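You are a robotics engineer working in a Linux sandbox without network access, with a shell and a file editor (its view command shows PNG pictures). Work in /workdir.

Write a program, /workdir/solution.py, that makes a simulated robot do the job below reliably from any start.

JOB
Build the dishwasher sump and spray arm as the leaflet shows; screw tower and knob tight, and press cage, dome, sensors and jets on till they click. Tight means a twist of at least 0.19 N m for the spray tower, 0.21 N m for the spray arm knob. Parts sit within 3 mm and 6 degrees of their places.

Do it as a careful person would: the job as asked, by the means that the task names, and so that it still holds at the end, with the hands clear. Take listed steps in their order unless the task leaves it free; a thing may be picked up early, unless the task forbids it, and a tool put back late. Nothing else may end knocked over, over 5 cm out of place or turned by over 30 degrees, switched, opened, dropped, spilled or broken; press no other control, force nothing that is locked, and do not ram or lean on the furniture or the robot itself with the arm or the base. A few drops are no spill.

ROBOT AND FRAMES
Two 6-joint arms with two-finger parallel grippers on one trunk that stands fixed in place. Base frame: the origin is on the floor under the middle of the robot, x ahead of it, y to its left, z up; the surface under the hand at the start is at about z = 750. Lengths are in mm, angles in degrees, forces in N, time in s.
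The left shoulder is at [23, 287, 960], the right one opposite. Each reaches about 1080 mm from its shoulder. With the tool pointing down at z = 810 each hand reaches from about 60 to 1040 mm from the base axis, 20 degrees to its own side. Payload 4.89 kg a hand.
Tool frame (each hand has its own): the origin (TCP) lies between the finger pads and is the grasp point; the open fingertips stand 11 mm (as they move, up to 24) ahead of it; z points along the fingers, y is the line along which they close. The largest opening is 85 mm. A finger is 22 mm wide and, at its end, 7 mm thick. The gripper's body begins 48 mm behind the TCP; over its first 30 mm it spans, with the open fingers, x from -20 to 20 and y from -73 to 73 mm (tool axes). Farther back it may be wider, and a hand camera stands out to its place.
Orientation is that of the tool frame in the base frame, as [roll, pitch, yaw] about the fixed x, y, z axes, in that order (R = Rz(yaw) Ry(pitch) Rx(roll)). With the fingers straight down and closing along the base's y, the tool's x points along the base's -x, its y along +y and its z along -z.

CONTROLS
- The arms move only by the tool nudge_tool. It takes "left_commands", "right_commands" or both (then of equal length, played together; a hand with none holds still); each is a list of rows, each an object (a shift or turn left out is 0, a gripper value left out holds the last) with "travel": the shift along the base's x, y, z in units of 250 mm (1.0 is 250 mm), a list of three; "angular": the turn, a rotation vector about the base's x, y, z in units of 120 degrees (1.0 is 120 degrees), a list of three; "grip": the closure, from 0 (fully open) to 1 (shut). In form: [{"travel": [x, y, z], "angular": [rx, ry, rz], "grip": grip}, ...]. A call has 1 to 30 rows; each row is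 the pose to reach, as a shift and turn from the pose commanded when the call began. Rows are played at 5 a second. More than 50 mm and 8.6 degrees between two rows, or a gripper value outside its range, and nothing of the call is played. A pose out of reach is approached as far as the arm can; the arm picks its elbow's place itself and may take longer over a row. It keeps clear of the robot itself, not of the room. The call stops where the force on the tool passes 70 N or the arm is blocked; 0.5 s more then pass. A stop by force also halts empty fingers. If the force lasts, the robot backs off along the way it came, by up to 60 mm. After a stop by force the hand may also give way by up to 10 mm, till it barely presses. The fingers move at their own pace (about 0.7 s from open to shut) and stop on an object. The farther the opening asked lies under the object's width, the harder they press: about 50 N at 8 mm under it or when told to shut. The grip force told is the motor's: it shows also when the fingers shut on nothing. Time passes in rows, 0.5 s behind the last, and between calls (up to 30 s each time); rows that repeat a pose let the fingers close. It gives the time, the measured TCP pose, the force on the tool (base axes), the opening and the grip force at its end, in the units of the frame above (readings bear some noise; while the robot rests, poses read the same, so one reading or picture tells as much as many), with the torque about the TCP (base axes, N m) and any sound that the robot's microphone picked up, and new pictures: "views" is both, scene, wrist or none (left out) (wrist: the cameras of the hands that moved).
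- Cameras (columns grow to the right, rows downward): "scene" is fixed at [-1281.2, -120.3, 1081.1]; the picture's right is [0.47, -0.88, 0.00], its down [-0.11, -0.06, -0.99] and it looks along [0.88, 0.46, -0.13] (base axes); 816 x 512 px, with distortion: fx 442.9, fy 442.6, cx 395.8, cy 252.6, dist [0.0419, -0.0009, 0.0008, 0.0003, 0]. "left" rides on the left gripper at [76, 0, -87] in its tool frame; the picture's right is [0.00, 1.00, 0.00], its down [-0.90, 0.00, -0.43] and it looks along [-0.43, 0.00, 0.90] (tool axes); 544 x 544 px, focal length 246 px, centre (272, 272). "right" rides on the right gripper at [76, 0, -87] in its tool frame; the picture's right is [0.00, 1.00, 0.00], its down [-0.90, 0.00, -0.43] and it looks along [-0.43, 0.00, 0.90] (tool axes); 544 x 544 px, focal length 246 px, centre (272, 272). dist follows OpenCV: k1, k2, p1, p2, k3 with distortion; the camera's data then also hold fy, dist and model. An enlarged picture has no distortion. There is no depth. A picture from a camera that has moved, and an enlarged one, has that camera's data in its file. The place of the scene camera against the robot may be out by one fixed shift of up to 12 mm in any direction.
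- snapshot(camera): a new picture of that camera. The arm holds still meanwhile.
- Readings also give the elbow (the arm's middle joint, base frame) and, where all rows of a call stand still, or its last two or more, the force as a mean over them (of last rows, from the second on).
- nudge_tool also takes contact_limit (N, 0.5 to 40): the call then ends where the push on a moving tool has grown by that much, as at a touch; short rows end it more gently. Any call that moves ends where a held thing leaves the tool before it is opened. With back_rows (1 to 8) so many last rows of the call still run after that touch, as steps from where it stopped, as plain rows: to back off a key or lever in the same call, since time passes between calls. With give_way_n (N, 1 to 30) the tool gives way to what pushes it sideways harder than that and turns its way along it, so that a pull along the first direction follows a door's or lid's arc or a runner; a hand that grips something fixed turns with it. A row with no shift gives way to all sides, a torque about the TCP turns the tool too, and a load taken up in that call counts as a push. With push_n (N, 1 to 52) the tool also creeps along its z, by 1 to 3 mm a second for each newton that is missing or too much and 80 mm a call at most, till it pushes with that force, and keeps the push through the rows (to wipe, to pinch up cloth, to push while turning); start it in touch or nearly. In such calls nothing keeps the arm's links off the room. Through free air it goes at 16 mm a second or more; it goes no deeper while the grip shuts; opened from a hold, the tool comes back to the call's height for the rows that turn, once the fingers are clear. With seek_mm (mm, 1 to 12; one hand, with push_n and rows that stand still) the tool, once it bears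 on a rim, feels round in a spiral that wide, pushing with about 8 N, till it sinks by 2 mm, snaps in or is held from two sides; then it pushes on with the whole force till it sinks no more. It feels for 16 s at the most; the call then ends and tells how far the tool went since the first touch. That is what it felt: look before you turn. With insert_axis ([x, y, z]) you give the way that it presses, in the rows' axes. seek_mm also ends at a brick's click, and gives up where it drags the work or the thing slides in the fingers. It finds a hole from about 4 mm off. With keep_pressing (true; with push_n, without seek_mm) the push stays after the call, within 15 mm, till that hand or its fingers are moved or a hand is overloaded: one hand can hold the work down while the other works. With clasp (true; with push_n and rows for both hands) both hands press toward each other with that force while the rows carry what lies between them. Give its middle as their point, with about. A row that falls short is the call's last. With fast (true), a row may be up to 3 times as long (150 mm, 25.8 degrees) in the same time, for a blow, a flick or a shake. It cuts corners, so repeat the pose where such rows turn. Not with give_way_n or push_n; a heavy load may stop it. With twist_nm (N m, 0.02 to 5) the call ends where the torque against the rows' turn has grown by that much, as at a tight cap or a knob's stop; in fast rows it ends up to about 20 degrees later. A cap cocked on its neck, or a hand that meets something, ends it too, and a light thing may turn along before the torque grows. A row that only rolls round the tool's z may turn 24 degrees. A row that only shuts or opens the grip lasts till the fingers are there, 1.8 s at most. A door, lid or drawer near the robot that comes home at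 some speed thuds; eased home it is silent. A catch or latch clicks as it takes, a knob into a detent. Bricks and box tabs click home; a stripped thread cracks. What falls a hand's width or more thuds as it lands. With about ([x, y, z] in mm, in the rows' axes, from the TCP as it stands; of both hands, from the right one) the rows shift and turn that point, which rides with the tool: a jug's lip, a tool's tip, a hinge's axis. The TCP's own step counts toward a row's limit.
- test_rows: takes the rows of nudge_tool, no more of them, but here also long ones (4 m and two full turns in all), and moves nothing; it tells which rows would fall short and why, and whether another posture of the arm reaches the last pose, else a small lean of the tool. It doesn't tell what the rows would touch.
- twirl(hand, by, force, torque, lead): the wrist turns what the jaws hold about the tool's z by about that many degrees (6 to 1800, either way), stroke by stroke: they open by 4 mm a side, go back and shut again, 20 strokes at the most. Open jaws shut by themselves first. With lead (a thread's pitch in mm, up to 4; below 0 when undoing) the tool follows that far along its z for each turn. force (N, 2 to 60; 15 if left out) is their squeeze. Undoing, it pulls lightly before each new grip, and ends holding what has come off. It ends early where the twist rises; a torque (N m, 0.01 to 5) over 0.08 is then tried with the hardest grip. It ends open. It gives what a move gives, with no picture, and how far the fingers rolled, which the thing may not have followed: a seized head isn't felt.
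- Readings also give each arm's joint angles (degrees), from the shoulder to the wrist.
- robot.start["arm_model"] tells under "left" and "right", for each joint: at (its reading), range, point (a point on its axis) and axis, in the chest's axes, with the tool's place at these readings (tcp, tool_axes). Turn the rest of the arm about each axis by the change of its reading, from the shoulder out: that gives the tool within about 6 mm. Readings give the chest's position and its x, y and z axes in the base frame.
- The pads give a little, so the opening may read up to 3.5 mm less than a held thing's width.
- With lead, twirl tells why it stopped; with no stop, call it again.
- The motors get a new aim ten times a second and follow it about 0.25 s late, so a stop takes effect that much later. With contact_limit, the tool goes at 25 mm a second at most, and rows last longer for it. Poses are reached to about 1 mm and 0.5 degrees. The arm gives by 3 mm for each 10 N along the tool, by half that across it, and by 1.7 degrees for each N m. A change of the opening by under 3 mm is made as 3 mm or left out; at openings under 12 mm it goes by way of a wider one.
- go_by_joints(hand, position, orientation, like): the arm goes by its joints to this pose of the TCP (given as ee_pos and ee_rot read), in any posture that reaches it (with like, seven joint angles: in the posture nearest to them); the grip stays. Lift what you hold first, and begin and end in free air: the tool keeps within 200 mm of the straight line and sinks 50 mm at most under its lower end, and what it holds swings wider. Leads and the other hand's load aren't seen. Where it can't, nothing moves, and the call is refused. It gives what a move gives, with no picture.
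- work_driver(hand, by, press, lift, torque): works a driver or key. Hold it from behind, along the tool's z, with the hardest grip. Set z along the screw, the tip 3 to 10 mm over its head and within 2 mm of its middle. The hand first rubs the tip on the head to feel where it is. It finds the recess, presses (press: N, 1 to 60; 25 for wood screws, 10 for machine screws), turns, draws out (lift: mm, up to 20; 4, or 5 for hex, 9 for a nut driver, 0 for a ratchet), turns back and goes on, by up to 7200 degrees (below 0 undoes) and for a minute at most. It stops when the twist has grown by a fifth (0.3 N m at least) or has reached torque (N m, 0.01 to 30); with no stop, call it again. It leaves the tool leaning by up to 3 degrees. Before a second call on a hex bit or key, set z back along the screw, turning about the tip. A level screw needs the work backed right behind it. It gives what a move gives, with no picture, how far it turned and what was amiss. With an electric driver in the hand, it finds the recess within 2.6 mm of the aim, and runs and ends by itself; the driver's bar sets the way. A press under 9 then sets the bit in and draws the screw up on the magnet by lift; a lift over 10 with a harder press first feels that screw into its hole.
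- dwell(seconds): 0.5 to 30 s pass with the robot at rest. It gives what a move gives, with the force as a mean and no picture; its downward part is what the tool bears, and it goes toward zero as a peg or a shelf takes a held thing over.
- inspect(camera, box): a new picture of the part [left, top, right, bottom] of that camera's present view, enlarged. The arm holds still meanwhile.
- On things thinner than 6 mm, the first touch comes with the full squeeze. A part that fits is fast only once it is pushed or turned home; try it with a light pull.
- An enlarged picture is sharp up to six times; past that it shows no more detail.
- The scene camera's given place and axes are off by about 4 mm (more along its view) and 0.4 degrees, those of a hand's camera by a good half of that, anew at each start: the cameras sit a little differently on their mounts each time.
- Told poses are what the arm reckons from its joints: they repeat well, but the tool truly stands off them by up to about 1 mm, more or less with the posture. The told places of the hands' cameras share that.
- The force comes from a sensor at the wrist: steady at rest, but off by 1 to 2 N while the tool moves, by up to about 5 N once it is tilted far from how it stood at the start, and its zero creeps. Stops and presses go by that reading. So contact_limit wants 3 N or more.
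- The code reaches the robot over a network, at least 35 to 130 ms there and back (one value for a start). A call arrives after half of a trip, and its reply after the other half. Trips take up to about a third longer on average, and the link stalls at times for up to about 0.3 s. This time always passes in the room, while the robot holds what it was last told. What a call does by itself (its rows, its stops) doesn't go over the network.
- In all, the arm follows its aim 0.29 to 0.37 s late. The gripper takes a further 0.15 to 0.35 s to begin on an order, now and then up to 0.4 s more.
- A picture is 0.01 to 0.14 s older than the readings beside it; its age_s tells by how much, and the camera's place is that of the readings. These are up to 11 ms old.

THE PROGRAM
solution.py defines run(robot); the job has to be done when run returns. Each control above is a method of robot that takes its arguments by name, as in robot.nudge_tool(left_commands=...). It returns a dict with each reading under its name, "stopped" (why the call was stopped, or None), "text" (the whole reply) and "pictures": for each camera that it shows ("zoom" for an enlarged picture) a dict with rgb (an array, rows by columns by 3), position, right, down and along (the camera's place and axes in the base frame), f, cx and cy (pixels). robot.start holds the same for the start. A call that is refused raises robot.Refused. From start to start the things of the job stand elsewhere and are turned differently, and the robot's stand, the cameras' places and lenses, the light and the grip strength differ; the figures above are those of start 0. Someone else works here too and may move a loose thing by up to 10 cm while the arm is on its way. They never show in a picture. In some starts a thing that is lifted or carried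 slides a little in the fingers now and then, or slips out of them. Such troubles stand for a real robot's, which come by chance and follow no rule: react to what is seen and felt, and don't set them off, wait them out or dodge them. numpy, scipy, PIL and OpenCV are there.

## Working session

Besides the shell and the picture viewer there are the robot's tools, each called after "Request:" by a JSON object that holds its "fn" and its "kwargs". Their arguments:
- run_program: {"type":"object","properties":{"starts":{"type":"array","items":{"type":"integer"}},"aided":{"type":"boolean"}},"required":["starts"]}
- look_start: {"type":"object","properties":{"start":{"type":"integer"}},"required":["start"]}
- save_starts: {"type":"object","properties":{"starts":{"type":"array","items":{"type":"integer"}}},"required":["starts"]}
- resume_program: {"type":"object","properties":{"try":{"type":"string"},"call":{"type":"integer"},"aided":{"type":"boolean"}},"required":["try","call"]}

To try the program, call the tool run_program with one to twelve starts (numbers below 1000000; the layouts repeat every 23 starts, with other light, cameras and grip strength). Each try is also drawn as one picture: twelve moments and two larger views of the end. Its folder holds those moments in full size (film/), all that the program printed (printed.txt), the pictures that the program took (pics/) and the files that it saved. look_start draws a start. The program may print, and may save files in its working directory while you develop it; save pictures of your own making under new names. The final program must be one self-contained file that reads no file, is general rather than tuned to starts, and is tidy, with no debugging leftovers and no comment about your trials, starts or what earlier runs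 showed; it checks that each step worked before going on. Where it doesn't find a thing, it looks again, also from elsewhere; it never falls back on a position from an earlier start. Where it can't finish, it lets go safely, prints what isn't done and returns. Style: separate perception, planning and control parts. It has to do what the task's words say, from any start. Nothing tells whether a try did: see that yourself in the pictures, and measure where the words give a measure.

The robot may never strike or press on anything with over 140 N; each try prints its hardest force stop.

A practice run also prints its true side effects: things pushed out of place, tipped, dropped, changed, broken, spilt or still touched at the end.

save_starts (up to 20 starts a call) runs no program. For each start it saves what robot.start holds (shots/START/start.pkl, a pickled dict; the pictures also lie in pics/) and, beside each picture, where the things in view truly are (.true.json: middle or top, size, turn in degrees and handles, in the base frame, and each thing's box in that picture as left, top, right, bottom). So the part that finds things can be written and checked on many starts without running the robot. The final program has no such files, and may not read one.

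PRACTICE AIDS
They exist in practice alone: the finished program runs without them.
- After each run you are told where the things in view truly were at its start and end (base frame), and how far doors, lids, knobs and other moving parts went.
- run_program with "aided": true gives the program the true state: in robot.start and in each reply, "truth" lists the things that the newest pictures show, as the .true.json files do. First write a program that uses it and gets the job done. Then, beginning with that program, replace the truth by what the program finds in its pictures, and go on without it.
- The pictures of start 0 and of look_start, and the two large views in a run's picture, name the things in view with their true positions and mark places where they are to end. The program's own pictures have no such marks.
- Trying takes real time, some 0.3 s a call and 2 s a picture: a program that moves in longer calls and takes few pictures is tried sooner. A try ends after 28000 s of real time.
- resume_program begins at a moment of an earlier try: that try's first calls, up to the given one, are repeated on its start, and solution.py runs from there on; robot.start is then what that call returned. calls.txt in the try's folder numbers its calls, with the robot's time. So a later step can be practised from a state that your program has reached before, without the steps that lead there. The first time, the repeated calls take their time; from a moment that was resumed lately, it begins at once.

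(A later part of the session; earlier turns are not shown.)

```bash
cd /workdir && cat src/e_planning.py
```

```text
from d_scene import *  # DEV
# ======================================================================================
# Planning
# ======================================================================================


def tool_pose(position, yaw, lean=0.0):
    """Tool pose with the fingers down, then leant forward (away from the camera) and turned by yaw."""
    return shift(position) @ turn(Z * yaw) @ turn(-Y * lean) @ FINGERS_DOWN


class Linkage:
    """Kinematics of one arm, from the model that the robot gives."""

    def __init__(self, model, chest):
        real = [index for index, axis in enumerate(model["axis"]) if any(axis)]
        self.at, self.range = np.array(model["at"])[real], np.array(model["range"])[real]
        self.points = carry(chest, np.array(model["point"])[real])
        self.axes = unit(np.array(model["axis"])[real] @ chest[:3, :3].T)
        self.tool = shift(model["tcp"])
        self.tool[:3, :3] = Rotation.from_matrix(np.array(model["tool_axes"]).T).as_matrix()
        self.tool = chest @ self.tool
        self.offset = (origin(self.tool) - self.points[0]) @ self.axes[1] * np.sign(
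            self.axes[1] @ np.cross(Z, origin(self.tool) - self.points[0]))

    def bearing(self, position):
        """Direction of the arm's plane when the tool hangs at a position."""
        x, y, _ = position - self.points[0]
        return math.degrees(math.atan2(y, x) - math.asin(np.clip(self.offset / math.hypot(x, y), -1, 1)))

    def split(self, tool):
        """A tool's turn as its swing away from straight down and its yaw, within the wrist's range."""
        lean = swing(-Z, tool[:3, 2])
        yaw = heading(turn(-lean) @ tool @ FINGERS_DOWN)
        bearing = self.bearing(origin(tool))
        return lean, bearing + wrap(yaw - bearing)

    def between(self, start, end, step, angle_step):
        """Poses along a straight way from one pose to another that the wrist can follow."""
        (lean0, yaw0), (lean1, yaw1) = self.split(start), self.split(end)
        way = origin(end) - origin(start)
        count = math.ceil(max(np.linalg.norm(way) / step,
                              (np.linalg.norm(lean1 - lean0) + abs(yaw1 - yaw0)) / angle_step, 1))
        return [shift(origin(start) + t * way) @ turn(lean0 + t * (lean1 - lean0))
                @ turn(Z * (yaw0 + t * (yaw1 - yaw0))) @ FINGERS_DOWN for t in np.arange(1, count + 1) / count]

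    def forward(self, joints):
        pose, points, axes = np.eye(4), [], []
        for point, axis, angle in zip(self.points, self.axes, joints - self.at):
            points.append(carry(pose, point))
            axes.append(pose[:3, :3] @ axis)
            pose = pose @ turn(axis * angle, point)
        return pose @ self.tool, np.array(points), np.array(axes)

    def reach(self, tool):
        """The places of the joints with the tool at a pose; None if that is not within easy reach."""
        joints = self.at.copy()
        swivel = self.bearing(origin(tool)) - self.bearing(origin(self.tool))
        joints[0] += swivel * self.axes[0][2]
        joints[5] += (self.split(tool)[1] - self.split(self.tool)[1] - swivel) * self.axes[5][2]
        for _ in range(40):
            pose, points, axes = self.forward(joints)
            miss = np.hstack([origin(tool) - origin(pose), 4 * rotation_vector(tool @ inverse(pose))])
            if np.linalg.norm(miss) < 1:
                within = (joints > self.range[:, 0] + 12) & (joints < self.range[:, 1] - 12)
                return points if within.all() and 20 < abs(joints[4]) < 160 else None
            slopes = np.hstack([np.radians(np.cross(axes, origin(pose) - points)), 4 * axes]).T
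            step = np.linalg.solve(slopes.T @ slopes + 0.05 * np.eye(6), slopes.T @ miss)
            joints += step / max(1, np.abs(step).max() / 15)
            joints[2] = max(joints[2], 5)
        return None


def swept_boxes(width, opening, margin):
    """The room that the hand takes as it shuts from an opening to a width, with a margin on its outer sides."""
    shut, wide = hand_boxes(width + 0.8), hand_boxes(opening)
    boxes = np.stack([np.minimum(shut, wide)[..., 0], np.maximum(shut, wide)[..., 1]], axis=-1)
    growth = np.tile([[-margin, margin], [-margin, margin], [0, 1.2]], (len(boxes), 1, 1))
    growth[0:6:2, 1, 1] = growth[1:6:2, 1, 0] = 0
    growth[6:] = (-4, 4)
    return boxes + growth


def rise_over(tool, boxes, points):
    """How far boxes that are lowered from above stop over a tool pose, as they meet the first of some points."""
    up = np.where(abs(tool[2, :3]) < 1e-6, 1e-6, tool[2, :3])
    steps = (carry(inverse(tool), points) / up).T[..., None]
    near, far = np.sort(boxes / up[:, None], axis=-1).T
    enter, leave = (steps - far[:, None]).max(axis=0), (steps - near[:, None]).min(axis=0)
    return leave[enter < leave].max(initial=-math.inf)


def weakness(tool, width, ends):
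    """The cost of a grip that has too little of the line between two points well on its pads."""
    x, _, z = carry(inverse(tool), line(*ends, 0.5)[0]).T
    inset = np.minimum(11 - abs(x), 18.5 - abs(z - fingertip(width) + 18.5))
    length = np.linalg.norm(ends[1] - ends[0])
    held = np.clip(inset / 3, 0, 1).mean() * length
    return 30 * max(0, 1 - held / min(length - 1.5, 11)) ** 2 if held > 2 else math.inf


def resting_leans(shape, pose):
    """The leans of the hand at which a part, held at a pose in the tool frame, can be put down; each with a cost."""
    if abs(pose[1, 2]) > 0.5:
        return [(24, 0)]
    stand = math.degrees(math.atan2(-pose[0, 2], -pose[2, 2]))
    leans = [(0, stand), (3, stand - math.copysign(shape.tipping / 2, stand)),
             (20, wrap(stand + 90)), (20, wrap(stand - 90))]
    return [(cost, lean) for cost, lean in leans if -75 <= lean <= 55]


@dataclass
class Grip:
    """How a part sits in the hand."""
    pose: np.ndarray            # of the part, in the tool frame
    width: float
    opening: float              # to come and to go with
    direct: bool                # whether it can be seated like this; if not, it is put down to be taken anew

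    def raised(self, tool, rise):
        """The tool's pose and the grip, when the part is taken higher up."""
        higher = shift(Z * rise) @ tool
        return higher, replace(self, pose=inverse(higher) @ tool @ self.pose)


class Planner:
    """Finds poses and ways for one arm that keep it clear of all that is in the scene."""

    def __init__(self, scene, linkage, camera):
        self.scene, self.linkage, self.camera = scene, linkage, camera
        self.failed = []

    def rise(self, tool, boxes, points):
        """How much higher than a pose the hand has to stay to be clear of the floor and of some points."""
        corners = carry(tool, corners_of(boxes)).reshape(-1, 3)
        (left, front, low), (right, back, _) = corners.min(axis=0), corners.max(axis=0)
        x, y, z = points.T
        near = points[(z > low) & (x > left) & (x < right) & (y > front) & (y < back)]
        return max(0, rise_over(tool, boxes, near), (self.scene.floor(corners) - corners[:, 2]).max())

    def wall_gap(self, tool, opening, joints=None):
        wall = inverse(self.scene.wall)
        gap = carry(wall @ tool, corners_of(hand_boxes(opening)))[..., 0].min() - 5
        return gap if joints is None else min(gap, (carry(wall, joints[3:])[:, 0] - LINK_RADII).min())

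    def is_free(self, tool, opening):
        """Whether the arm reaches a pose with its links clear of wall, bench, leaflet and trunk."""
        joints = self.linkage.reach(tool) if self.wall_gap(tool, opening) > 0 else None
        if joints is None or self.wall_gap(tool, opening, joints) < 0:
            return False
        links = joints[3:]
        room = np.min([links[:, 2] - self.scene.table - 50, -carry(inverse(self.scene.leaflet.pose), links)[:, 1],
                       np.hypot(*links[:, :2].T) - TRUNK_RADIUS], axis=0)
        return bool((room > LINK_RADII).all())

    def awkwardness(self, tool, yaw):
        """What it costs to be turned away from a yaw, to lean, and to come near a pose that has failed."""
        lean, own = self.linkage.split(tool)
        tried = sum(np.linalg.norm(origin(tool) - origin(pose)) < 15
                    and np.linalg.norm(rotation_vector(tool @ inverse(pose))) < 20 for pose in self.failed)
        return abs(wrap(own - yaw)) / 150 + np.linalg.norm(lean) / 15 + 3 * tried

    def route(self, start, end, opening, load=None):
        """Corners of a way: up, across at a safe height and clear of the wall, and down. The load is a held body."""
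        boxes = hand_boxes(opening)
        if load:
            points = carry(inverse(start), load.points)
            boxes = np.vstack([boxes, [np.column_stack([points.min(axis=0), points.max(axis=0)])]])
        boxes += (-8, 8)
        height = min(start[2, 3], end[2, 3])
        corners = [shift(Z * (height - pose[2, 3])) @ pose for pose in (start, end)]
        lack = -min(self.wall_gap(pose, opening, self.linkage.reach(pose))
                    for pose in self.linkage.between(*corners, 60, 15))
        if lack > 3:
            corners[1:1] = [shift(self.scene.wall[:3, 0] * (lack + 5)) @ pose for pose in corners]
        poses = [pose for pair in zip(corners, corners[1:]) for pose in self.linkage.between(*pair, 15, 8)]
        points = self.scene.obstacles(load)
        lowest = min(carry(pose, corners_of(boxes))[..., 2].min() for pose in poses)
        rise = max(self.scene.table + TRAVEL_HEIGHT - lowest, *(self.rise(pose, boxes, points) for pose in poses))
        floors = [start[2, 3], *[height] * (len(corners) - 2), end[2, 3]]
        return [shift(Z * max(rise, floor - height)) @ pose for pose, floor in zip(corners, floors)] + [end]

    def cheapest(self, tools, yaw, boxes, points, opening, most, limit=math.inf):
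        """Of some tool poses the free one that costs least, if under a limit: its cost, the pose, and its rise."""
        best = (limit, None, 0)
        for cost, tool in sorted(((self.awkwardness(tool, yaw), tool) for tool in tools), key=lambda pair: pair[0]):
            if cost >= best[0]:
                break
            rise = self.rise(tool, boxes, points)
            cost += 4 * rise / most
            if rise <= most and cost < best[0] and self.is_free(shift(Z * rise) @ tool, opening):
                best = (cost, tool, rise)
        return best

    def sighting(self, point, height, yaw, slant, lean):
        """The tool pose with the camera at a height over a point, and set back from it by a slant."""
        tool = tool_pose(point + height * (Z - ring(1, yaw)[0] * math.tan(math.radians(slant))), yaw, lean)
        return shift(-tool[:3, :3] @ origin(self.camera.mount)) @ tool

    def viewpoint(self, point, height, opening, slant=0, yaw=None):
        """A free tool pose that is as near to such a sighting as can be; None if there is none."""
        yaw = self.scene.forward if yaw is None else yaw
        tools = [self.sighting(point, height, angle, slant + extra, max(0, slant - 20) + extra)
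                 for angle in yaw + np.arange(0, 360, 15) for extra in ((0, -15, 15, -30) if slant <= 20 else (0, 10))]
        _, tool, rise = self.cheapest(tools, yaw, hand_boxes(opening) + (-12, 12), self.scene.obstacles(), opening, 120)
        return None if tool is None else shift(Z * rise) @ tool

    def put(self, grip, poses, points, yaw, most, limit=math.inf):
        """Of some poses for a held part, the one that suits the hand best, as `cheapest` gives it."""
        boxes = swept_boxes(grip.width, grip.opening, 1.2)
        return self.cheapest([pose @ inverse(grip.pose) for pose in poses], yaw, boxes, points, grip.opening, most, limit)

    def seat(self, part, grip, points, most):
        """How to bring a held part to its place."""
        home, kind = self.scene.home(part), part.kind
        yaw = self.scene.forward
        if kind.fit == "screw":
            yaw = self.linkage.bearing(origin(home)) + STROKE
        if kind.fit == "jet":
            yaw = heading(home) + 180 * (part.place[0] < 0)
        first = 0 if kind.period else yaw - self.linkage.split(home @ inverse(grip.pose))[1]
        poses = [home @ turn(Z * angle) for angle in first + np.arange(0, 360, kind.period or 15)]
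        return self.put(grip, poses, points, yaw, most)

    def free_spots(self, part, points):
        """The places of the nearer tray that lie farthest from some points, and from the spray arm to come."""
        if part in (self.scene.knob, *self.scene.jets):
            points = np.vstack([points, self.scene.overhang(part)])
        tray = self.scene.trays[self.scene.side_of(part.body.middle)]
        spots = grid(120, 10) + Z * TRAY_FLOOR
        spots = carry(tray.pose, spots[(abs(spots[:, :2]) < TRAY_SIZE / 2 - 30).all(axis=1)])
        room = np.array([np.hypot(*(points - place)[:, :2].T).min() for place in spots])
        return [spots[index] for index in peaks(room, spots, 6, 25) if room[index] > part.kind.shape.radius + 8]

    def set_down(self, part, grip, spots, points, limit=math.inf):
        """How to put a held part down on a free spot: upright if it can be, else on its side."""
        shape, best = part.kind.shape, (limit, None, 0)
        for penalty, lean in resting_leans(shape, grip.pose):
            pose = tool_pose((0, 0, 0), self.scene.forward, lean) @ grip.pose
            pose = shift(-carry(pose, shape.middle)) @ pose
            pose = shift(-Z * carry(pose, shape.points)[:, 2].min()) @ pose
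            for extra, place in zip(penalty + np.arange(len(spots)) / 4, spots):
                if extra + abs(lean) / 15 < best[0]:
                    poses = [shift(place) @ turn(Z * angle) @ pose for angle in range(0, 360, 30)]
                    cost, tool, rise = self.put(grip, poses, points, self.scene.forward,
                                                5 if tilt(pose) > 45 else 2, best[0] - extra)
                    best = best if tool is None else (cost + extra, tool, rise)
        return best

    def holds(self, part):
        """The ways to set the pads on a part: its pose, the width, the line of contact, how low to reach, the yaws."""
        kind, pose = part.kind, part.body.pose
        if part.upright or tilt(pose) > 168:
            pose = turn(swing(pose[:3, 2], Z if part.upright else -Z), part.body.middle) @ pose
        along = math.degrees(math.atan2(pose[1, 2], pose[0, 2]))
        for hold in kind.holds:
            ends = carry(pose, [(*hold.at, hold.low), (*hold.at, hold.high)])
            if hold.closing is not None:
                closing = pose @ turn(Z * hold.closing)
                yaws = [heading(closing) - 90, heading(closing) + 90] if abs(closing[2, 0]) < 0.2 else []
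            elif abs(pose[2, 2]) > 0.999:
                yaws = self.scene.forward + np.arange(0, 360, 15)
            else:
                yaws = [along, along + 180]
            yield pose, hold.width, ends, ends[:, 2].min() - 7 * math.hypot(*pose[:2, 2]), yaws
        spread = (carry(pose, kind.solid) - part.body.middle) @ ring(1, along)[0]
        if abs(pose[2, 2]) < 0.6 and np.ptp(spread) < FULL_OPENING - 15:
            middle = part.body.middle + ring(1, along)[0] * (spread.min() + spread.max()) / 2
            yield pose, np.ptp(spread), [middle - 5 * Z, middle + 3 * Z], middle[2] - 7, [along - 90, along + 90]

    def grips(self, part, direct):
        """Tool poses at a part, the cheapest first, each with the least cost to come, a grip and a line of contact."""
        leans, slides = range(-45, 46, 15) if direct else range(-75, 51, 15), (0, -4, 4, -8, 8)
        if direct and part.kind.fit == "screw":
            leans, slides = (0,), (0,)
        options = []
        for pose, width, ends, lowest, yaws in self.holds(part):
            for yaw, lean, slide in itertools.product(yaws, leans, slides):
                tool = tool_pose(np.mean(ends, axis=0), yaw, lean) @ shift(0, 0, 6 - fingertip(width))
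                corner = carry(tool, [(x, 0, fingertip(width)) for x in (-11, 11)])[:, 2].min()
                tool = shift(slide * ring(1, yaw)[0] + Z * (lowest - corner)) @ tool
                cost = self.awkwardness(tool, self.scene.forward) + abs(slide) / 5
                to_come = abs(lean) / 15 if direct else min(
                    (penalty + abs(rest) / 15 for penalty, rest in resting_leans(part.kind.shape, inverse(tool) @ pose)),
                    default=math.inf)
                options += [(cost + (6 - play) / 2, to_come, tool, ends,
                             Grip(inverse(tool) @ pose, width, min(width + 2 * play, FULL_OPENING), direct))
                            for play in (6, 4, 2.5)]
        return sorted(options, key=lambda option: option[0] + option[1])

    def best_grip(self, part, direct):
        """The tool's pose and the grip to take a part with, to seat it or else to put it down; None if there is none."""
        points = self.scene.obstacles(part.body)
        spots = [] if direct else self.free_spots(part, points)
        best, least, seats = None, math.inf, {}
        for cost, to_come, tool, ends, grip in self.grips(part, direct):
            if cost + to_come >= least:
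                break
            if self.wall_gap(tool, grip.opening) < 0:
                continue
            boxes = swept_boxes(grip.width, grip.opening, 2.5)
            rise = max(self.rise(tool, boxes, points), self.rise(tool, boxes, carry(tool @ grip.pose, part.kind.solid)))
            tool, grip = grip.raised(tool, rise)
            if cost + to_come + weakness(tool, grip.width, ends) >= least or not self.is_free(tool, grip.opening):
                continue
            if direct:
                key = (grip.opening, *grip.pose[:3, 0 if part.kind.period else 2:].round(1).ravel())
                extra, seat, rise = seats[key] = seats.get(key) or self.seat(part, grip, points, 30)
                choices = [(extra + (rise - lift), *grip.raised(tool, lift))
                           for lift in np.linspace(max(0, rise - 3.5), rise, 3)]
            else:
                extra, seat, _ = self.set_down(part, grip, spots, points, least - cost)
                choices = [(extra, tool, grip)]
            for extra, tool, grip in choices if seat is not None else ():
                if cost + extra + weakness(tool, grip.width, ends) < least:
                    best, least = (tool, grip), cost + extra + weakness(tool, grip.width, ends)
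        note("grip", part.kind.name, least, best and (best[1].opening, self.linkage.split(best[0])[1], np.linalg.norm(self.linkage.split(best[0])[0]), origin(best[1].pose)))  # DEV
        return best

    def pressing(self, part):
        """The tool's pose with the fingertips on a part that is home, and their opening."""
        height, opening, closing = part.kind.press
        tool = tool_pose(Z * (height + fingertip(opening)), closing - 90)
        grip = Grip(inverse(tool), opening, opening, True)
        return self.seat(part, grip, self.scene.obstacles(part.body), 2)[1], opening

    def screw_grip(self, part, yaw):
        """The tool's pose to take a part on its thread, with the wrist at a yaw."""
        kind, hold, home = part.kind, part.kind.holds[0], origin(self.scene.home(part))
        height = kind.rest * max(0, 1 - part.turned / kind.thread) + hold.low + 0.5 + fingertip(hold.width)
        return tool_pose(home + Z * height, self.linkage.bearing(home) + yaw)

    def hub_grip(self, angle):
        """The tool's pose to take the mounted spray arm by its hub, for a turn by an angle."""
        arm, hold = self.scene.arm, self.scene.arm.kind.holds[0]
        place = origin(self.scene.home(arm)) + Z * (hold.low + 1 + fingertip(hold.width))
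        yaw = self.linkage.bearing(place) - angle / 2
        return tool_pose(place, yaw + wrap(heading(arm.body.pose) - yaw, 180))
```

```bash
cd /workdir && sed -n 1,240p src/f_control.py
```

```text
from e_planning import *  # DEV
# ======================================================================================
# Control
# ======================================================================================


class Setback(Exception):
    """A step has gone wrong; it may work after a new look."""


class Hand:
    """One arm with its gripper and camera."""

    def __init__(self, robot, side):
        self.robot, self.side, self.clicks = robot, side, 0
        self.read(robot.start)
        self.aim = self.pose
        chest = shift(robot.start["chest position"])
        chest[:3, :3] = np.array(robot.start["chest axes"]).T
        self.linkage = Linkage(robot.start["arm_model"][side], chest)
        self.camera = Camera(robot.start["pictures"][side], self.pose)

    def read(self, reply):
        self.pose = shift(reply[self.side + "_ee_pos"])
        self.pose[:3, :3] = Rotation.from_euler("xyz", reply[self.side + "_ee_rot"], degrees=True).as_matrix()
        self.opening = reply[self.side + "_grip_width"]
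        self.force = np.array(reply.get(self.side + "_mean force", reply[self.side + "_wrist_force"]))
        self.torque = np.array(reply[self.side + "_torque"])
        self.clicks += sum(row.count("snap") + row.count("click")
                           for row in reply["text"].splitlines() if row.startswith("heard"))

    def commands(self, poses, opening=None):
        rows = [{"travel": ((origin(pose) - origin(self.aim)) / 250).tolist(),
                 "angular": (rotation_vector(pose @ inverse(self.aim)) / 120).tolist()} for pose in poses]
        if opening is not None:
            for row in rows:
                row["grip"] = float(np.clip(1 - opening / FULL_OPENING, 0, 1))
        return {self.side + "_commands": rows}

    def play(self, poses, opening=None, **options):
        """Goes through poses; tells whether it got to the last one without a stop."""
        for first in range(0, len(poses), 20):
            batch = poses[first:first + 20]
            reply = self.robot.nudge_tool(**self.commands(batch, opening), **options)
            self.read(reply)
            self.aim = self.pose if reply["stopped"] else batch[-1]
            if reply["stopped"]:
                return False
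        return True

    def move(self, *targets, step=40, rest=1, **options):
        """Goes to poses in straight lines, and rests at each for some rows."""
        return self.play([pose for start, end in zip([self.aim, *targets], targets)
                          for pose in self.linkage.between(start, end, step, 8) + [end] * rest], **options)

    def lower(self, height, step=2, limit=4):
        """Goes straight down to a measured height, unless it touches something first."""
        return self.move(shift(Z * (height - self.pose[2, 3])) @ self.aim, step=step, rest=0, contact_limit=limit)

    def lift(self, distance):
        """Goes straight up, slowly, into free air."""
        goal = shift(Z * distance) @ self.aim
        if not self.move(goal, step=10, rest=2) and np.linalg.norm(self.force) < 25:
            self.move(goal, step=10, rest=2)
        self.aim = self.pose

    def settle(self, target, point):
        """Trims the aim till a point of the tool is measured, seen from above, where a nearby pose has it."""
        self.move(shift(carry(target, point) - carry(self.pose, point)) @ turn(
            rotation_vector(target @ inverse(self.pose)), carry(self.aim, point)) @ self.aim, step=10)
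        for _ in range(4):
            miss = (carry(target, point) - carry(self.pose, point)) * (1, 1, 0)
            if np.linalg.norm(miss) < 0.3:
                break
            self.play([shift(0.8 * miss) @ self.aim] * 2)

    def set_opening(self, opening):
        self.play([self.aim], opening)

    def look(self, point, radius):
        """An enlarged view of a ball around a point."""
        size, local = self.camera.size, carry(inverse(self.pose @ self.camera.mount), point)
        stretch = np.linalg.norm(local) / local[2] ** 2
        half = int(np.clip(self.camera.focal * radius * stretch, size / 12, size / 2))
        middle = np.clip(size / 2 + self.camera.focal * local[:2] / local[2], half, size - half).astype(int)
        box = [*(middle - half).tolist(), *(middle + half).tolist()]
        picture = self.robot.inspect(camera=self.side, box=box)["pictures"]["zoom"]
        return View(picture, self.camera, self.pose, self.opening)


def lower_together(hands, distances):
    """Lowers both hands in one call; tells whether that went without a stop."""
    count, commands = math.ceil(max(map(abs, distances)) / 2) or 1, {}
    for hand, distance in zip(hands, distances):
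        poses = [shift(-Z * distance * min(1, row / count)) @ hand.aim for row in range(1, count + 3)]
        commands.update(hand.commands(poses))
        hand.aim = poses[-1]
    reply = hands[0].robot.nudge_tool(**commands)
    for hand in hands:
        hand.read(reply)
        hand.aim = hand.pose if reply["stopped"] else hand.aim
    return not reply["stopped"]


class Worker:
    """What one hand can do in the scene: look, take, seat, press and screw."""

    def __init__(self, hand, scene):
        self.hand, self.scene = hand, scene
        self.planner = Planner(scene, hand.linkage, hand.camera)
        self.part = self.grip = self.seen = None

    def check_load(self):
        """Notes where the held part is, or that it has left the fingers."""
        part = self.part
        if part:
            part.body.pose = self.hand.pose @ self.grip.pose
            if self.hand.opening < self.grip.width - 4:
                self.part = None
                part.lose()
                raise Setback("it slipped out of the fingers")

    def travel(self, target, opening=None):
        hand = self.hand
        step = origin(target) - origin(hand.aim)
        if np.linalg.norm(step[:2]) < 6 and np.linalg.norm(rotation_vector(target @ inverse(hand.aim))) < 6:
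            way = [target]
        else:
            way = self.planner.route(hand.aim, target, max(hand.opening, opening or 0), self.part and self.part.body)
        if opening is not None and abs(opening - hand.opening) > 1:
            if len(way) > 1:
                hand.move(way.pop(0), rest=0)
            hand.set_opening(opening)
        arrived = hand.move(*way, target, step=30 if self.part else 40)
        hand.aim = hand.pose
        self.check_load()
        if not arrived or np.linalg.norm(origin(target) - origin(hand.pose)) > 6:
            self.planner.failed.append(target)
            raise Setback("the arm did not get to its goal")

    def observe(self, point, height, radius, slant=0, yaw=None):
        tool = self.planner.viewpoint(point, height, self.hand.opening, slant, yaw)
        if tool is None:
            raise Setback("there is no room to look at it")
        self.travel(tool)
        return self.hand.look(point, radius)

    def park(self):
        self.travel(tool_pose(PARKING[self.hand.side], 0))

    def calibrate(self):
        """Looks at the housing from four sides to learn how the camera sits; tells how well that fits."""
        centre, views = origin(self.scene.housing.pose) + Z * 50, []
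        for height, yaw, slant, lean in ((200, 125, 0, -10), (190, 35, 35, 15), (200, -55, 0, -10), (300, 0, -10, 0)):
            self.travel(self.planner.sighting(centre, height, self.scene.forward + yaw, slant, lean))
            views.append(self.hand.look(centre, 115))
        return calibrate(self.scene.housing, views)

    def locate(self, part):
        """Looks at a loose part from above, and from the side too unless it plainly stands upright."""
        shape, centre = part.kind.shape, part.body.middle
        view = self.observe(centre, max(200, 1.4 * shape.radius), max(110, shape.radius + 20))
        self.scene.update(view, centre, 110, part)
        if not part.body:
            raise Setback("it is not where it was")
        others = self.scene.bodies(part.body)
        if tilt(part.body.pose) > 1 or match(part.body, view, others) < 0.45:
            centre, radius = part.body.middle, max(35, 1.5 * shape.reach)
            views = [self.observe(centre, 140 + shape.reach, radius)]
            yaw = self.planner.linkage.split(self.hand.pose)[1]
            views.append(self.observe(centre, 120 + shape.reach, radius, 35, yaw + 45))
            body = Body(shape, part.body.pose)
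            score = pin_down(part.kind, body, views, others)
            note("pinned", score, body.middle, tilt(body.pose))  # DEV
            if score < 0.25:
                self.scene.doubt(part)
                raise Setback("a closer look does not show it")
            part.body = body

    def home_in(self, part, tool):
        """Looks at a part that is about to be taken, and gives the tool pose that suits where it is now."""
        before = Body(part.kind.shape, part.body.pose)
        view = self.hand.look(part.body.middle, np.clip(1.3 * before.shape.reach, 40, 120))
        score = follow(part.kind, part.body, view, self.scene.bodies(part.body))
        note("home in", score, part.body.middle - before.middle, heading(part.body.pose @ inverse(before.pose)))  # DEV
        if score < 0.2 or np.linalg.norm(part.body.middle - before.middle) > 3.5:
            part.body.pose = before.pose
            self.scene.doubt(part)
            raise Setback("it has moved")
        return part.body.pose @ inverse(before.pose) @ tool

    def pick(self, part, to_seat):
        """Takes a loose part: so that it can be seated, if that is wanted and can be done, else to put it down."""
        hand = self.hand
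        plan = to_seat and part.upright and self.planner.best_grip(part, True) or self.planner.best_grip(part, False)
        if not plan:
            raise Setback("there is no room for the fingers")
        tool, grip = plan
        tips = Z * fingertip(grip.width)
        clearance = part.body.points[:, 2].max() + 18 - carry(tool, tips)[2]
        self.travel(shift(Z * clearance) @ tool, grip.opening)
        tool = self.home_in(part, tool)
        hand.settle(shift(Z * clearance) @ tool, tips)
        if not hand.lower(tool[2, 3], 4, 5) and hand.pose[2, 3] > tool[2, 3] + 1.5:
            self.planner.failed.append(tool)
            raise Setback("the fingers met something on the way down")
        tool = self.home_in(part, tool)
        if np.linalg.norm((carry(tool, tips) - carry(hand.pose, tips))[:2]) > 1:
            hand.settle(tool, tips)
        hand.set_opening(0)
        note("gripped", hand.opening, grip.width, hand.force)  # DEV
        if not -3.5 < hand.opening - grip.width < 2:
            hand.set_opening(grip.opening)
            self.planner.failed.append(tool)
            raise Setback("the fingers did not close on it as they should")
        grip.pose = shift(carry(inverse(hand.pose) @ tool, tips) * (1, 0, 1) - tips) @ grip.pose
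        self.part, self.grip, self.seen, part.state = part, grip, grip.pose, "held"
        self.check_load()
        self.check_grip(self.look_at_load(), 1.5)
        hand.lift(clearance)
        self.check_load()

    def look_at_load(self):
        return self.hand.look(self.part.body.middle, np.clip(1.3 * self.part.kind.shape.reach, 55, 120))

    def check_grip(self, view, tolerance=0.8):
        """Sees whether the held part has slid between the pads; tells whether it has."""
        kind = self.part.kind
        score, pose = fit_in_hand(kind, view, self.seen)
        slide = seen_apart(kind.shape, view, view.tool @ pose, view.tool @ self.seen)
        note("in hand", score, slide, origin(pose) - origin(self.grip.pose), rotation_vector(pose @ inverse(self.grip.pose)))  # DEV
        slid = score > 0.25 and slide > tolerance
        if slid:
            self.grip.pose = pose @ inverse(self.seen) @ self.grip.pose
        if slid or score > 0.25 and self.seen is self.grip.pose:
            self.seen = pose
        self.check_load()
        return slid

    def release(self):
```

```bash
cd /workdir && sed -n 240,480p src/f_control.py
```

```text
    def release(self):
        """Lets go of the held part and rises clear of it."""
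        part, self.part = self.part, None
        self.hand.set_opening(self.grip.opening)
        self.hand.lift(part.body.points[:, 2].max() + 30 - carry(self.hand.pose, Z * fingertip(self.grip.width))[2])

    def put_down(self):
        """Puts the held part down on a free spot of a tray."""
        part, hand = self.part, self.hand
        for _ in range(3):
            points = self.scene.obstacles(part.body)
            _, tool, rise = self.planner.set_down(part, self.grip, self.planner.free_spots(part, points), points)
            if tool is None:
                raise Setback("there is no room to put it down")
            self.travel(shift(Z * (rise + 15)) @ tool)
            if not self.check_grip(self.look_at_load(), 1.5):
                break
        hand.lower(tool[2, 3] + (rise or -1.5))
        self.check_load()
        self.release()
        if tilt(part.body.pose) < part.kind.shape.tipping or part.kind.shape is BALL:
            foot = origin(level(part.body.pose))
            part.body.pose = shift(Z * (self.scene.floor(foot) - foot[2])) @ level(part.body.pose)
        part.state = "loose"

    def find_housing(self):
        """Looks for the housing, and for the spray arm on it, from high above."""
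        scene = self.scene
        for yaw in (0, 60, -60):
            view = self.observe(origin(scene.housing.pose) + Z * 60, 310, 240, 5, scene.forward + yaw)
            if (scene.follow_housing(view) or scene.follow_housing(view, anywhere=True)) \
                    and (scene.arm.mount is None or scene.follow_arm(view, anywhere=True)):
                return
        raise Setback("the housing does not show")

    def follow_base(self, part, view):
        if not (self.scene.follow_arm if part in self.scene.jets else self.scene.follow_housing)(view):
            self.find_housing()
            return False
        return True

    def seating(self, part):
        """The tool's pose with the held part at its place, and how high over that the hand has to let go."""
        _, tool, rise = self.planner.seat(part, self.grip, self.scene.obstacles(part.body), part.kind.rest + 5)
        if tool is None:
            self.put_down()
            raise Setback("it has to be taken anew")
        return tool, rise

    def approach(self, part):
        """Brings the held part close over its place, with a look from higher up and one from there."""
        scene, hand = self.scene, self.hand
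        tops = [other.body.points[:, 2].max() + 15 for other in scene.parts if other.mount is not None]
        clearance = max([scene.table + TRAVEL_HEIGHT + 8, *tops]) - scene.home(part)[2, 3]
        self.travel(shift(Z * clearance) @ self.seating(part)[0])
        self.follow_base(part, hand.look(scene.base(part).middle, scene.base(part).shape.radius + 10))
        for _ in range(4):
            hover = shift(Z * (part.kind.entry + 4)) @ self.seating(part)[0]
            self.travel(hover)
            view = self.look_at_load()
            self.check_grip(view)
            if self.follow_base(part, view):
                tool, rise = self.seating(part)
                goal, foot = shift(Z * (part.kind.entry + 4)) @ tool, origin(self.grip.pose)
                if np.linalg.norm(carry(goal, foot) - carry(hover, foot)) < 3 \
                        and np.linalg.norm(rotation_vector(goal @ inverse(hover))) < 3:
                    hand.settle(goal, foot)
                    self.check_load()
                    return tool, rise
        raise Setback("it does not stay in line with its place")

    def seat(self, part):
        """Puts the held part into its place and lets go."""
        kind, hand = part.kind, self.hand
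        tool, rise = self.approach(part)
        rest = tool[2, 3] + max(kind.rest, rise)
        bottom = rest - (12 if kind.fit == "jet" else 0 if rise > kind.rest else 3 if kind.rest else 1.2)
        hand.lower(bottom)
        note("inserted", hand.pose[2, 3] - tool[2, 3], rise, hand.force)  # DEV
        self.check_load()
        if hand.pose[2, 3] > rest + 2.5:
            hand.lower(rest - 1, 1, 10)
            note("pushed", hand.pose[2, 3] - tool[2, 3], rise, hand.force)  # DEV
            self.check_load()
        if hand.pose[2, 3] > rest + 2.5:
            hand.play([hand.aim] * 2, push_n=10, seek_mm=3, insert_axis=[0, 0, -1])
            note("sought", hand.pose[2, 3] - tool[2, 3], hand.force)  # DEV
            hand.move(shift(Z * 0.3 * max(0, hand.force[2])) @ hand.aim)
            hand.aim = hand.pose
            hand.lower(min(bottom, hand.pose[2, 3] - 1))
            self.check_load()
        if hand.pose[2, 3] > rest + 2.5:
            hand.lift(kind.entry + 15)
            self.check_load()
            raise Setback("it does not go into its place")
        pose = inverse(self.scene.base(part).pose) @ part.body.pose
        part.mount = shift(part.place) @ shift(Z * kind.rest) @ turn(Z * heading(pose))
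        part.state = "seated"
        if kind.fit == "screw":
            self.stroke(part)
        self.release()
        self.scene.restack()

    def check_seat(self, part):
        """Looks whether a part sits in its place; if not, it counts as loose again."""
        scene, centre = self.scene, part.body.middle
        radius = np.clip(part.kind.shape.reach + 25, 60, 230)
        if np.linalg.norm(origin(self.hand.pose) - centre) > 150:
            view = self.observe(centre, 160 + radius / 2, radius)
        else:
            view = self.hand.look(centre, radius)
        if not (scene.follow_arm(view) if part is scene.arm else self.follow_base(part, view)):
            view = self.observe(part.body.middle, 160 + radius / 2, radius)
        pose = scene.seen_on_seat(part, view)
        if pose is None:
            part.lose()
            raise Setback("it does not show in its place")
        offset = inverse(scene.home(part)) @ pose
        askew = abs(wrap(heading(offset), part.kind.period)) if part.kind.period and part is not scene.arm else 0
        if np.linalg.norm(offset[:2, 3]) > 2.5 or askew > 4.5:
            part.state, part.mount, part.body.pose = "loose", None, pose
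            raise Setback("it sits askew")

    def press(self, part):
        """Presses a seated part home with the fingertips, harder and harder, till it clicks or is down."""
        hand = self.hand
        tool, opening = self.planner.pressing(part)
        if tool is None:
            raise Setback("there is no room to press it")
        self.travel(shift(Z * (part.kind.rest + 10)) @ tool, opening)
        hand.lower(tool[2, 3] - 4)
        for force in (25, 40, 52):
            hand.play([hand.aim] * 7, push_n=force)
            height = hand.pose[2, 3] - tool[2, 3]
            note("pressed", force, height, hand.force, hand.clicks)  # DEV
            home = hand.clicks > 0 if part.kind.fit == "click" else height < 1.5 and force > 25
            if home or abs(height) > 8:
                break
        hand.lift(45)
        if not home or abs(height) > 3:
            raise Setback("it has not gone home")

    def stroke(self, part):
        """Screws the held part on, down its thread, as far as the wrist goes; tells whether it has met its seat."""
        hand, start = self.hand, self.hand.aim
        linkage, twist = hand.linkage, hand.torque[2]
        yaw = linkage.split(hand.pose)[1]
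        span = yaw - linkage.bearing(origin(start)) + STROKE
        poses = [shift(-Z * (1 + part.kind.pitch * angle / 360)) @ turn(-Z * angle, origin(start)) @ start
                 for angle in np.linspace(0, span, math.ceil(span / 8) + 1)[1:]]
        free = all(hand.play(poses[first:first + 20], twist_nm=0.12) and hand.torque[2] - twist < 0.13
                   for first in range(0, len(poses), 20))
        part.turned += yaw - linkage.split(hand.pose)[1]
        note("stroke", part.turned, free, hand.torque[2] - twist, hand.force, hand.pose[2, 3] - start[2, 3])  # DEV
        return not free

    def take_on_axis(self, tool, width, opening):
        """Closes the fingers to an opening on a part that turns on the tower; gives the twist that the free hand read."""
        hand = self.hand
        if np.linalg.norm(origin(tool) - origin(hand.pose)) > 10:
            self.travel(shift(Z * 65) @ tool, width + 12)
        else:
            hand.move(shift(origin(hand.aim) - origin(tool)) @ tool)
        hand.settle(shift(Z * (hand.pose[2, 3] - tool[2, 3])) @ tool, np.zeros(3))
        down = hand.lower(tool[2, 3], 4, 6) or hand.pose[2, 3] < tool[2, 3] + 2
        zero = hand.torque[2]
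        if down:
            hand.set_opening(opening)
        if not down or abs(hand.opening - width) > 3:
            hand.set_opening(width + 12)
            hand.lift(65)
            raise Setback("the fingers do not get hold of it")
        return zero

    def run_down(self, part):
        """Screws a seated part on with a light grip, stroke by stroke, till it meets its seat."""
        kind, width, stops = part.kind, part.kind.holds[0].width, 0
        for _ in range(10):
            self.take_on_axis(self.planner.screw_grip(part, STROKE), width, width - 2)
            met = self.stroke(part)
            self.hand.set_opening(width + 12)
            stops += met
            if met and part.turned > kind.thread - 250 or stops > 3:
                break
        self.hand.lift(65)
        if not met or part.turned < kind.thread - 400:
            raise Setback("it does not run down its thread")

    def tighten(self, part):
        """Turns a part on in small steps, bearing down on the housing, till the twist is well over its mark."""
        hand, width, mark = self.hand, part.kind.holds[0].width, part.kind.twist
        zero = self.take_on_axis(self.planner.screw_grip(part, 60), width, 0)
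        hand.move(shift(-Z * 4) @ hand.aim)
        twists = []
        while len(twists) < 60:
            hand.play([turn(-Z * 2, origin(hand.aim)) @ hand.aim] * 2)
            twists.append(hand.torque[2] - zero)
            firm = sum(twist > 1.35 * mark for twist in twists)
            if twists[-1] > 0.42 or firm > 12 or len(twists) > 20 and max(twists) < 0.1:
                break
        note("tighten", np.array(twists) * 100, hand.force, hand.look(origin(hand.pose), 120) and "")  # DEV
        hand.move(shift(Z * 4) @ hand.aim)
        hand.set_opening(width + 12)
        hand.lift(65)
        if max(twists) < 1.35 * mark:
            raise Setback("it does not get tight")

    def turn_arm(self, angle, short, past):
        """Turns the mounted spray arm by its hub, till it is at most so far short of or past an angle.

        Once the knob clamps it, it goes only clockwise: turning it far back would undo the tower.
        """
        scene, hand, width = self.scene, self.hand, self.scene.arm.kind.holds[0].width
        for _ in range(5):
            self.find_housing()
            by = wrap(angle - heading(scene.arm.mount), 180)
            if -short < by < past:
                return
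            self.take_on_axis(self.planner.hub_grip(by), width, 0)
            hand.move(shift(-Z * 4) @ hand.aim)
            start, count = hand.pose, math.ceil(abs(by) / 3)
            hand.play([turn(Z * by * min(1, row / count), origin(hand.aim)) @ hand.aim for row in range(1, count + 2)],
                      twist_nm=0.2 if by > 10 else 1.1)
            note("turned", by, heading(hand.pose @ inverse(start)), hand.force, hand.torque * 100)  # DEV
            scene.arm.mount = scene.arm.mount @ turn(Z * heading(hand.pose @ inverse(start)))
            scene.restack()
            hand.move(shift(Z * 4) @ hand.aim)
            hand.set_opening(width + 12)
            hand.lift(65)
        raise Setback("the spray arm does not go where it is turned to")
```

```bash
cd /workdir && cat src/g_job.py; cat build.py; cat show.py
```

```text
from f_control import *  # DEV
# ======================================================================================
# The job
# ======================================================================================


class Failure(Exception):
    """The job cannot be finished."""


class Job:
    """The leaflet's steps, each tried till it has worked."""
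    TRIES = 10

    def __init__(self, robot):
        self.robot = robot
        self.hands = {side: Hand(robot, side) for side in SIDES}
        self.scene, self.workers, self.busy = None, {}, set(SIDES)

    def worker(self, side):
        """The worker of one side, with the other hand out of its way."""
        for other in self.busy - {side}:
            self.workers[other].park()
        self.busy = {side}
        return self.workers[side]

    def persist(self, what, step, *arguments):
        """Runs a step again after each setback."""
        for attempt in range(self.TRIES):
            try:
                return step(*arguments)
            except Setback as setback:
                print(f"{what}: {setback}; looking again")
                for side in self.busy:
                    self.hands[side].lift(25)
        raise Failure(f"{what} went wrong {self.TRIES} times")

    def sight_housing(self):
        """Finds the housing in the first pictures, or else from other places."""
        views = [View(self.robot.start["pictures"][side], hand.camera, hand.pose, hand.opening)
                 for side, hand in self.hands.items()]
        for place in ((650, 0), (650, 200), (650, -200), (800, 0), (500, 0), None):
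            score, housing = max((find_housing(view, TABLE_HEIGHT) for view in views), key=lambda find: find[0])
            if score > 0.52:
                return housing
            if place:
                left, right = self.hands.values()
                left.move(tool_pose(PARKING["left"], 0))
                right.move(tool_pose((*place, TABLE_HEIGHT + 330), 0), rest=2)
                views = [right.look(carry(right.pose, Z * 300), 1000)]
        raise Failure("the housing is nowhere to be seen")

    def set_up(self):
        """Finds the housing and learns from it how the cameras sit and how high the table is."""
        housing, heights = self.sight_housing(), []
        self.use_scene(Scene(housing))
        for side in SIDES:
            self.persist("calibrating the camera", self.calibrate, side)
            heights.append(housing.pose[2, 3])
        housing.pose[2, 3] = np.mean(heights)
        self.use_scene(Scene(housing))

    def use_scene(self, scene):
        self.scene = scene
        self.workers = {side: Worker(hand, scene) for side, hand in self.hands.items()}

    def calibrate(self, side):
        score = self.worker(side).calibrate()
        note("calibrated", side, score, origin(self.scene.housing.pose), origin(self.hands[side].camera.mount))  # DEV
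        if score < 0.55:
            self.worker(side).find_housing()
            raise Setback("the pictures do not agree")

    def survey(self):
        """Finds the trays, the wall and the parts."""
        scene, sights = self.scene, []
        centre = carry(scene.frame, Y * (BENCH_BACK - 45))
        view = self.worker("right").observe(centre, 330, 260, 20)
        scene.discover([(view, centre, 150)], [scene.arm], scene.UPRIGHT)
        for side in ("right", "left"):
            centre = carry(scene.frame, X * SIDES[side] * TRAY_OFFSET)
            for yaw in (0, 40, -40):
                view = self.worker(side).observe(centre, 360, 205, 5, scene.forward + yaw)
                if side in scene.trays or scene.add_tray(side, view):
                    break
            else:
                raise Setback("a tray does not show")
            sights.append((view, centre, 260))
        parts = [part for part in scene.parts if part is not scene.arm]
        scene.discover(sights, parts, scene.UPRIGHT)
        scene.discover(sights, parts, scene.FALLEN)

    def sweep(self, part, places, height, reach, slant=0):
        """Looks at places of the bench till a missing part shows; tells whether it has."""
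        scene = self.scene
        for place in places:
            centre = np.array([*place[:2], scene.table])
            view = self.worker(scene.side_of(centre)).observe(centre, height, reach, slant)
            scene.update(view, centre, reach, part)
            if part.body:
                return True
        return False

    def search(self, part):
        """Looks for a missing part: where it was last, then all over the bench, then more closely and afresh."""
        scene = self.scene
        wide = carry(scene.frame, [(0, 0, 0), (TRAY_OFFSET, -40, 0), (-TRAY_OFFSET, -40, 0), (0, BENCH_BACK - 60, 0)])
        close = carry(scene.frame, list(itertools.product((330, 180, 0, -180, -330), (-110, 90), (0,))))
        if part.last_seen is not None:
            if self.sweep(part, [part.last_seen], 260, 170):
                return
            wide, close = (sorted(places, key=lambda place: np.linalg.norm(place - part.last_seen))
                           for places in (wide, close))
        if self.sweep(part, wide, 340, 220):
            return
        for other in scene.parts:
            if other.state == "loose":
                other.lose()
        if self.sweep(part, close, 210, 130):
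            return
        scene.doubts.clear()
        if not self.sweep(part, close, 210, 130, 30):
            raise Failure(f"the {part.kind.name} is nowhere to be seen")

    def take(self, part, to_seat):
        """Finds a loose part and takes it; gives the worker that holds it."""
        if not part.body:
            self.search(part)
        worker = self.worker(self.scene.side_of(part.body.middle))
        worker.locate(part)
        worker.pick(part, to_seat)
        return worker

    def fetch(self, part):
        """Takes a loose part so that it can be seated, putting it down in between as often as that needs."""
        for _ in range(4):
            worker = self.take(part, True)
            if worker.grip.direct:
                return
            worker.put_down()
        raise Setback("it does not come to stand upright")

    def clear_away(self, part):
        """Moves a loose part that the spray arm would overhang."""
        if not part.body:
            self.search(part)
        if np.hypot(*(self.scene.overhang(part) - part.body.middle)[:, :2].T).min() < 32:
            self.take(part, False).put_down()

    def fit(self, part):
        """Takes a part, seats it, and presses or screws it home. Jets are pressed later, two at a time."""
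        scene, fit = self.scene, part.kind.fit
        if part.state != "seated":
            for hand in self.hands.values():
                hand.clicks = 0
        if part.state == "loose":
            self.fetch(part)
        worker = self.worker(min(self.busy))
        if part.state == "held":
            worker.seat(part)
        worker.check_seat(part)
        if fit == "jet":
            return
        if fit == "screw":
            worker.run_down(part)
            if part is scene.knob:
                worker.turn_arm(scene.arm.kind.lead, 12, 8)
            worker.tighten(part)
        elif fit != "loose":
            worker.press(part)
        part.mount = shift(-Z * part.kind.rest) @ part.mount
        scene.restack()
        part.state = "done"

    def straighten_arm(self):
        self.worker(min(self.busy)).turn_arm(0, 2.5, 3.5)

    def press_jets(self, pair):
        """Presses two jets that face each other at once, so that neither the spray arm nor the housing tips."""
        scene, hands = self.scene, list(self.hands.values())
        for jet in pair:
            if jet.state != "seated":
                self.fit(jet)
        self.straighten_arm()
        scene.arm.mount = level(scene.arm.mount)
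        scene.restack()
        pair = sorted(pair, key=lambda jet: carry(inverse(scene.housing.pose), jet.body.middle)[0])
        self.busy, heights = set(SIDES), []
        for worker, jet in zip(self.workers.values(), pair):
            tool, opening = worker.planner.pressing(jet)
            if tool is None:
                raise Setback("there is no room to press them")
            worker.travel(shift(Z * 20) @ tool, opening)
            worker.hand.clicks = 0
            heights.append(worker.hand.pose[2, 3] - tool[2, 3])
        zero = np.array([hand.force[2] for hand in hands])
        lower_together(hands, heights)
        for _ in range(12):
            push = np.array([hand.force[2] for hand in hands]) - zero
            note("jets", push, hands[0].clicks, [hand.pose[2, 3] for hand in hands])  # DEV
            if hands[0].clicks >= 2 or push.min() > 50 or not lower_together(hands, np.clip(0.3 * (53 - push), 0, 2.5)):
                break
        lower_together(hands, (-50, -50))
        for hand in hands:
            hand.aim = hand.pose
        if hands[0].clicks < 2 and push.min() < 48:
            raise Setback("they have not clicked")
        for jet in pair:
            jet.state = "done"

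    def build(self):
        self.set_up()
        scene = self.scene
        self.persist("looking over the bench", self.survey)
        for part in scene.parts:
            for other in (scene.knob, *scene.jets) if part is scene.arm else ():
                self.persist(f"making room for the {other.kind.name}", self.clear_away, other)
            self.persist(part.kind.name, self.fit, part)
            if part is scene.knob:
                self.persist("setting the spray arm straight", self.straighten_arm)
        for pair in (scene.jets[:2], scene.jets[2:]):
            self.persist("pressing the jets", self.press_jets, pair)
        self.persist("setting the spray arm straight", self.straighten_arm)

    def withdraw(self):
        """Puts down what is still held and takes the hands away."""
        for worker in self.workers.values():
            try:
                if worker.part:
                    worker.put_down()
                worker.park()
            except (Setback, self.robot.Refused) as trouble:
                print(f"clearing the {worker.hand.side} hand: {trouble}")


def run(robot):
    job = Job(robot)
    try:
        job.build()
    except (Failure, robot.Refused) as trouble:
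        print(f"Stopped: {trouble}.")
    job.withdraw()
    parts = job.scene.parts if job.scene else []
    undone = [part.kind.name for part in parts if part.state != "done"] if parts else list(KINDS)
    print("Not done: " + ", ".join(undone) + "." if undone else "All parts are fitted.")
"""build.py [dev [TRY CALL]] -> solution.py"""
import sys,glob
dev=len(sys.argv)>1
out=[]
for f in sorted(glob.glob('/workdir/src/[a-z]_*.py')):
    t=''.join(l for l in open(f) if '# DEV' not in l or (dev and l.lstrip().startswith('note('))).strip('\n')
    out.append(t)
if dev: out.append(f"RESUME = {(sys.argv[2],int(sys.argv[3])) if len(sys.argv)>3 else None}\n"+open('/workdir/dev_log.py').read())
open('/workdir/solution.py','w').write('\n\n\n'.join(out).rstrip('\n')+'\n')
"""show.py RUN n1 n2 ... : overlays of logged views -> tmp/o.png"""
from vis import *
from d_scene import *
import sys,glob
def load_views(run):
    f=open(glob.glob(f'/workdir/runs/{run}*/views.pkl')[0],'rb'); V={}
    while True:
        try: l=pickle.load(f)
        except EOFError: return V
        V[l['n']]=l
def scene_of(S):
    sc=Scene(Body(HOUSING,S['frame'])); sc.housing.pose=S['H']; sc.wall=S['wall']
    sc.trays={k:Body(TRAY,p) for k,p in S['trays'].items()}; sc.holders=[Body(HOLDERS[k][0],p) for k,p in S['holders']]
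    for p,(st,pose,mount,turned) in zip(sc.parts,S['parts']): p.state,p.body,p.mount=st,None if pose is None else Body(p.kind.shape,pose),mount
    return sc
def get(l):
    l['pic']['rgb']=cv2.imdecode(l['pic']['jpg'],1)[...,::-1].copy(); return view_of(l),scene_of(l['state'])
if __name__=='__main__':
    V=load_views(sys.argv[1]); ims=[]; args=[a for a in sys.argv[2:] if a[0]!='-']; ns=[]
    for a in args: ns+=list(range(int(a.split(':')[0]),int(a.split(':')[-1])+1))
    ns=[n for n in ns if n in V]
    for n in ns:
        v,sc=get(V[n]); ims.append(bgr(v) if '-r' in sys.argv else overlay(v,[b for b in sc.bodies() if v.depth(b.middle)>20],1,flip=True))
    sheet(ims,'tmp/o.png',min(len(ims),3 if len(ims)<=6 else 4),500 if len(ims)<=6 else 380,ns)
```

```bash
cd /workdir && ls; cat exp10.py exp11.py 2>/dev/null | head -120; for r in 031 032; do echo == $r; wc -l runs/${r}_start2/notes.txt runs/${r}_start2/printed.txt; done
```

```text
__pycache__
build.py
dev.py
dev_log.py
ed.py
exp1.py
exp10.py
exp11.py
exp2.py
exp3.py
exp4.py
exp5.py
exp6.py
exp7.py
exp8.py
exp9.py
exph.py
fit_h.py
fitdev.py
geo.py
mont.py
pics
runs
shots
show.py
solution.py
src
start0
t1.py
t10.py
t11.py
t12.py
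t13.py
t14.py
t15.py
t16.py
t17.py
t18.py
t19.py
t2.py
t20.py
t21.py
t22.py
t23.py
t24.py
t25.py
t26.py
t3.py
t4.py
t5.py
t6.py
t7.py
t8.py
t9.py
tmp
truth.py
vis.py
def _yaws():
    T={t['name']:t for t in DEV['truth']}; h=DEV['h']['yaw']
    return [round(wrap(T[n]['yaw']-h)) if n in T else None for n in ('spray tower','spray arm knob','lower spray arm')]
def turns(h,steps,tag,z):
    out=[]
    for d in steps:
        h.play([turn(-Z*d,origin(h.aim))@h.aim]*3); t=h.torque[2]-z; h.look(origin(h.pose),160); y=_yaws(); out.append(f'{t:.2f}:{y[1]}/{y[2]}')
        if abs(t)>0.75: break
    LOG.append(f'{tag} fz {h.force[2]:.0f} tower {y[0]} '+' '.join(out))
LOG=[]
def _build(self):
    self.set_up(); sc=self.scene; k=[p for p in sc.parts if p.kind.name=='knob'][0]; k.mount=shift(k.place); k.state='done'; sc.restack()
    w=self.worker('right'); h=w.hand; h.aim=h.pose; h.set_opening(44); h.lift(40)
    c=origin(sc.home(sc.arm)); b=h.linkage.bearing(c)
    def hub():
        w.find_housing(); arm=level(sc.arm.body.pose)
        T=tool_pose(c+Z*(1+fingertip(44)), b+40+wrap(heading(arm)-b-40,180)); w.travel(shift(Z*45)@T,58); h.settle(shift(Z*45)@T,np.zeros(3)); h.lower(T[2,3],4); h.play([h.aim]*3); z=h.torque[2]; h.set_opening(0); return z
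    def knob():
        T=tool_pose(c+Z*(18+6.5+fingertip(32)), b+60); w.travel(shift(Z*30)@T,44); h.settle(shift(Z*30)@T,np.zeros(3)); h.lower(T[2,3],4); h.play([h.aim]*3); z=h.torque[2]; h.set_opening(0); return z
    def off(o): h.set_opening(o); h.lift(50)
    PLAN(h,hub,knob,off)
    print('\n'.join(LOG))
Job.build=_build
note=lambda *a: None
def note(*a):
    if a and a[0]=='>>' and 'heard' in a[1]: LOG.append(str(a))
def kz(): return [t_['centre'][2] for t_ in DEV['truth'] if t_['name']=='spray arm knob'][0]
def flips(h,steps,tag,z):
    out=[]; last=None
    for d in steps:
        h.play([turn(-Z*d,origin(h.aim))@h.aim]*2); t=h.torque[2]-z; h.look(origin(h.pose),160); y=_yaws()
        out.append(f'{t*100:.0f}:{y[1]}'+(f'/{y[2]}' if 'hub' in tag else '')+('' if kz()==last else f'[{kz():.0f}]')); last=kz()
        if abs(t)>1.6: break
    LOG.append(f'{tag} fz {h.force[2]:.0f} tower {y[0]} housing {DEV["h"]["yaw"]} '+' '.join(out))
def PLAN(h,hub,knob,off):
    z=knob(); flips(h,[-2]*12+[-8]*4+[-4]*16,'knob ccw',z); flips(h,[4]*16+[8]*3+[2]*22,'knob cw',z); off(44)
    if RESUME[1]==590:
        z=hub(); h.move(shift(-Z*9)@h.aim); flips(h,[8]*22,'hub cw',z); h.move(shift(Z*9)@h.aim); off(58)
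== 031
   5 runs/031_start2/notes.txt
   5 runs/031_start2/printed.txt
  10 total
== 032
   4 runs/032_start2/notes.txt
   4 runs/032_start2/printed.txt
   8 total
```

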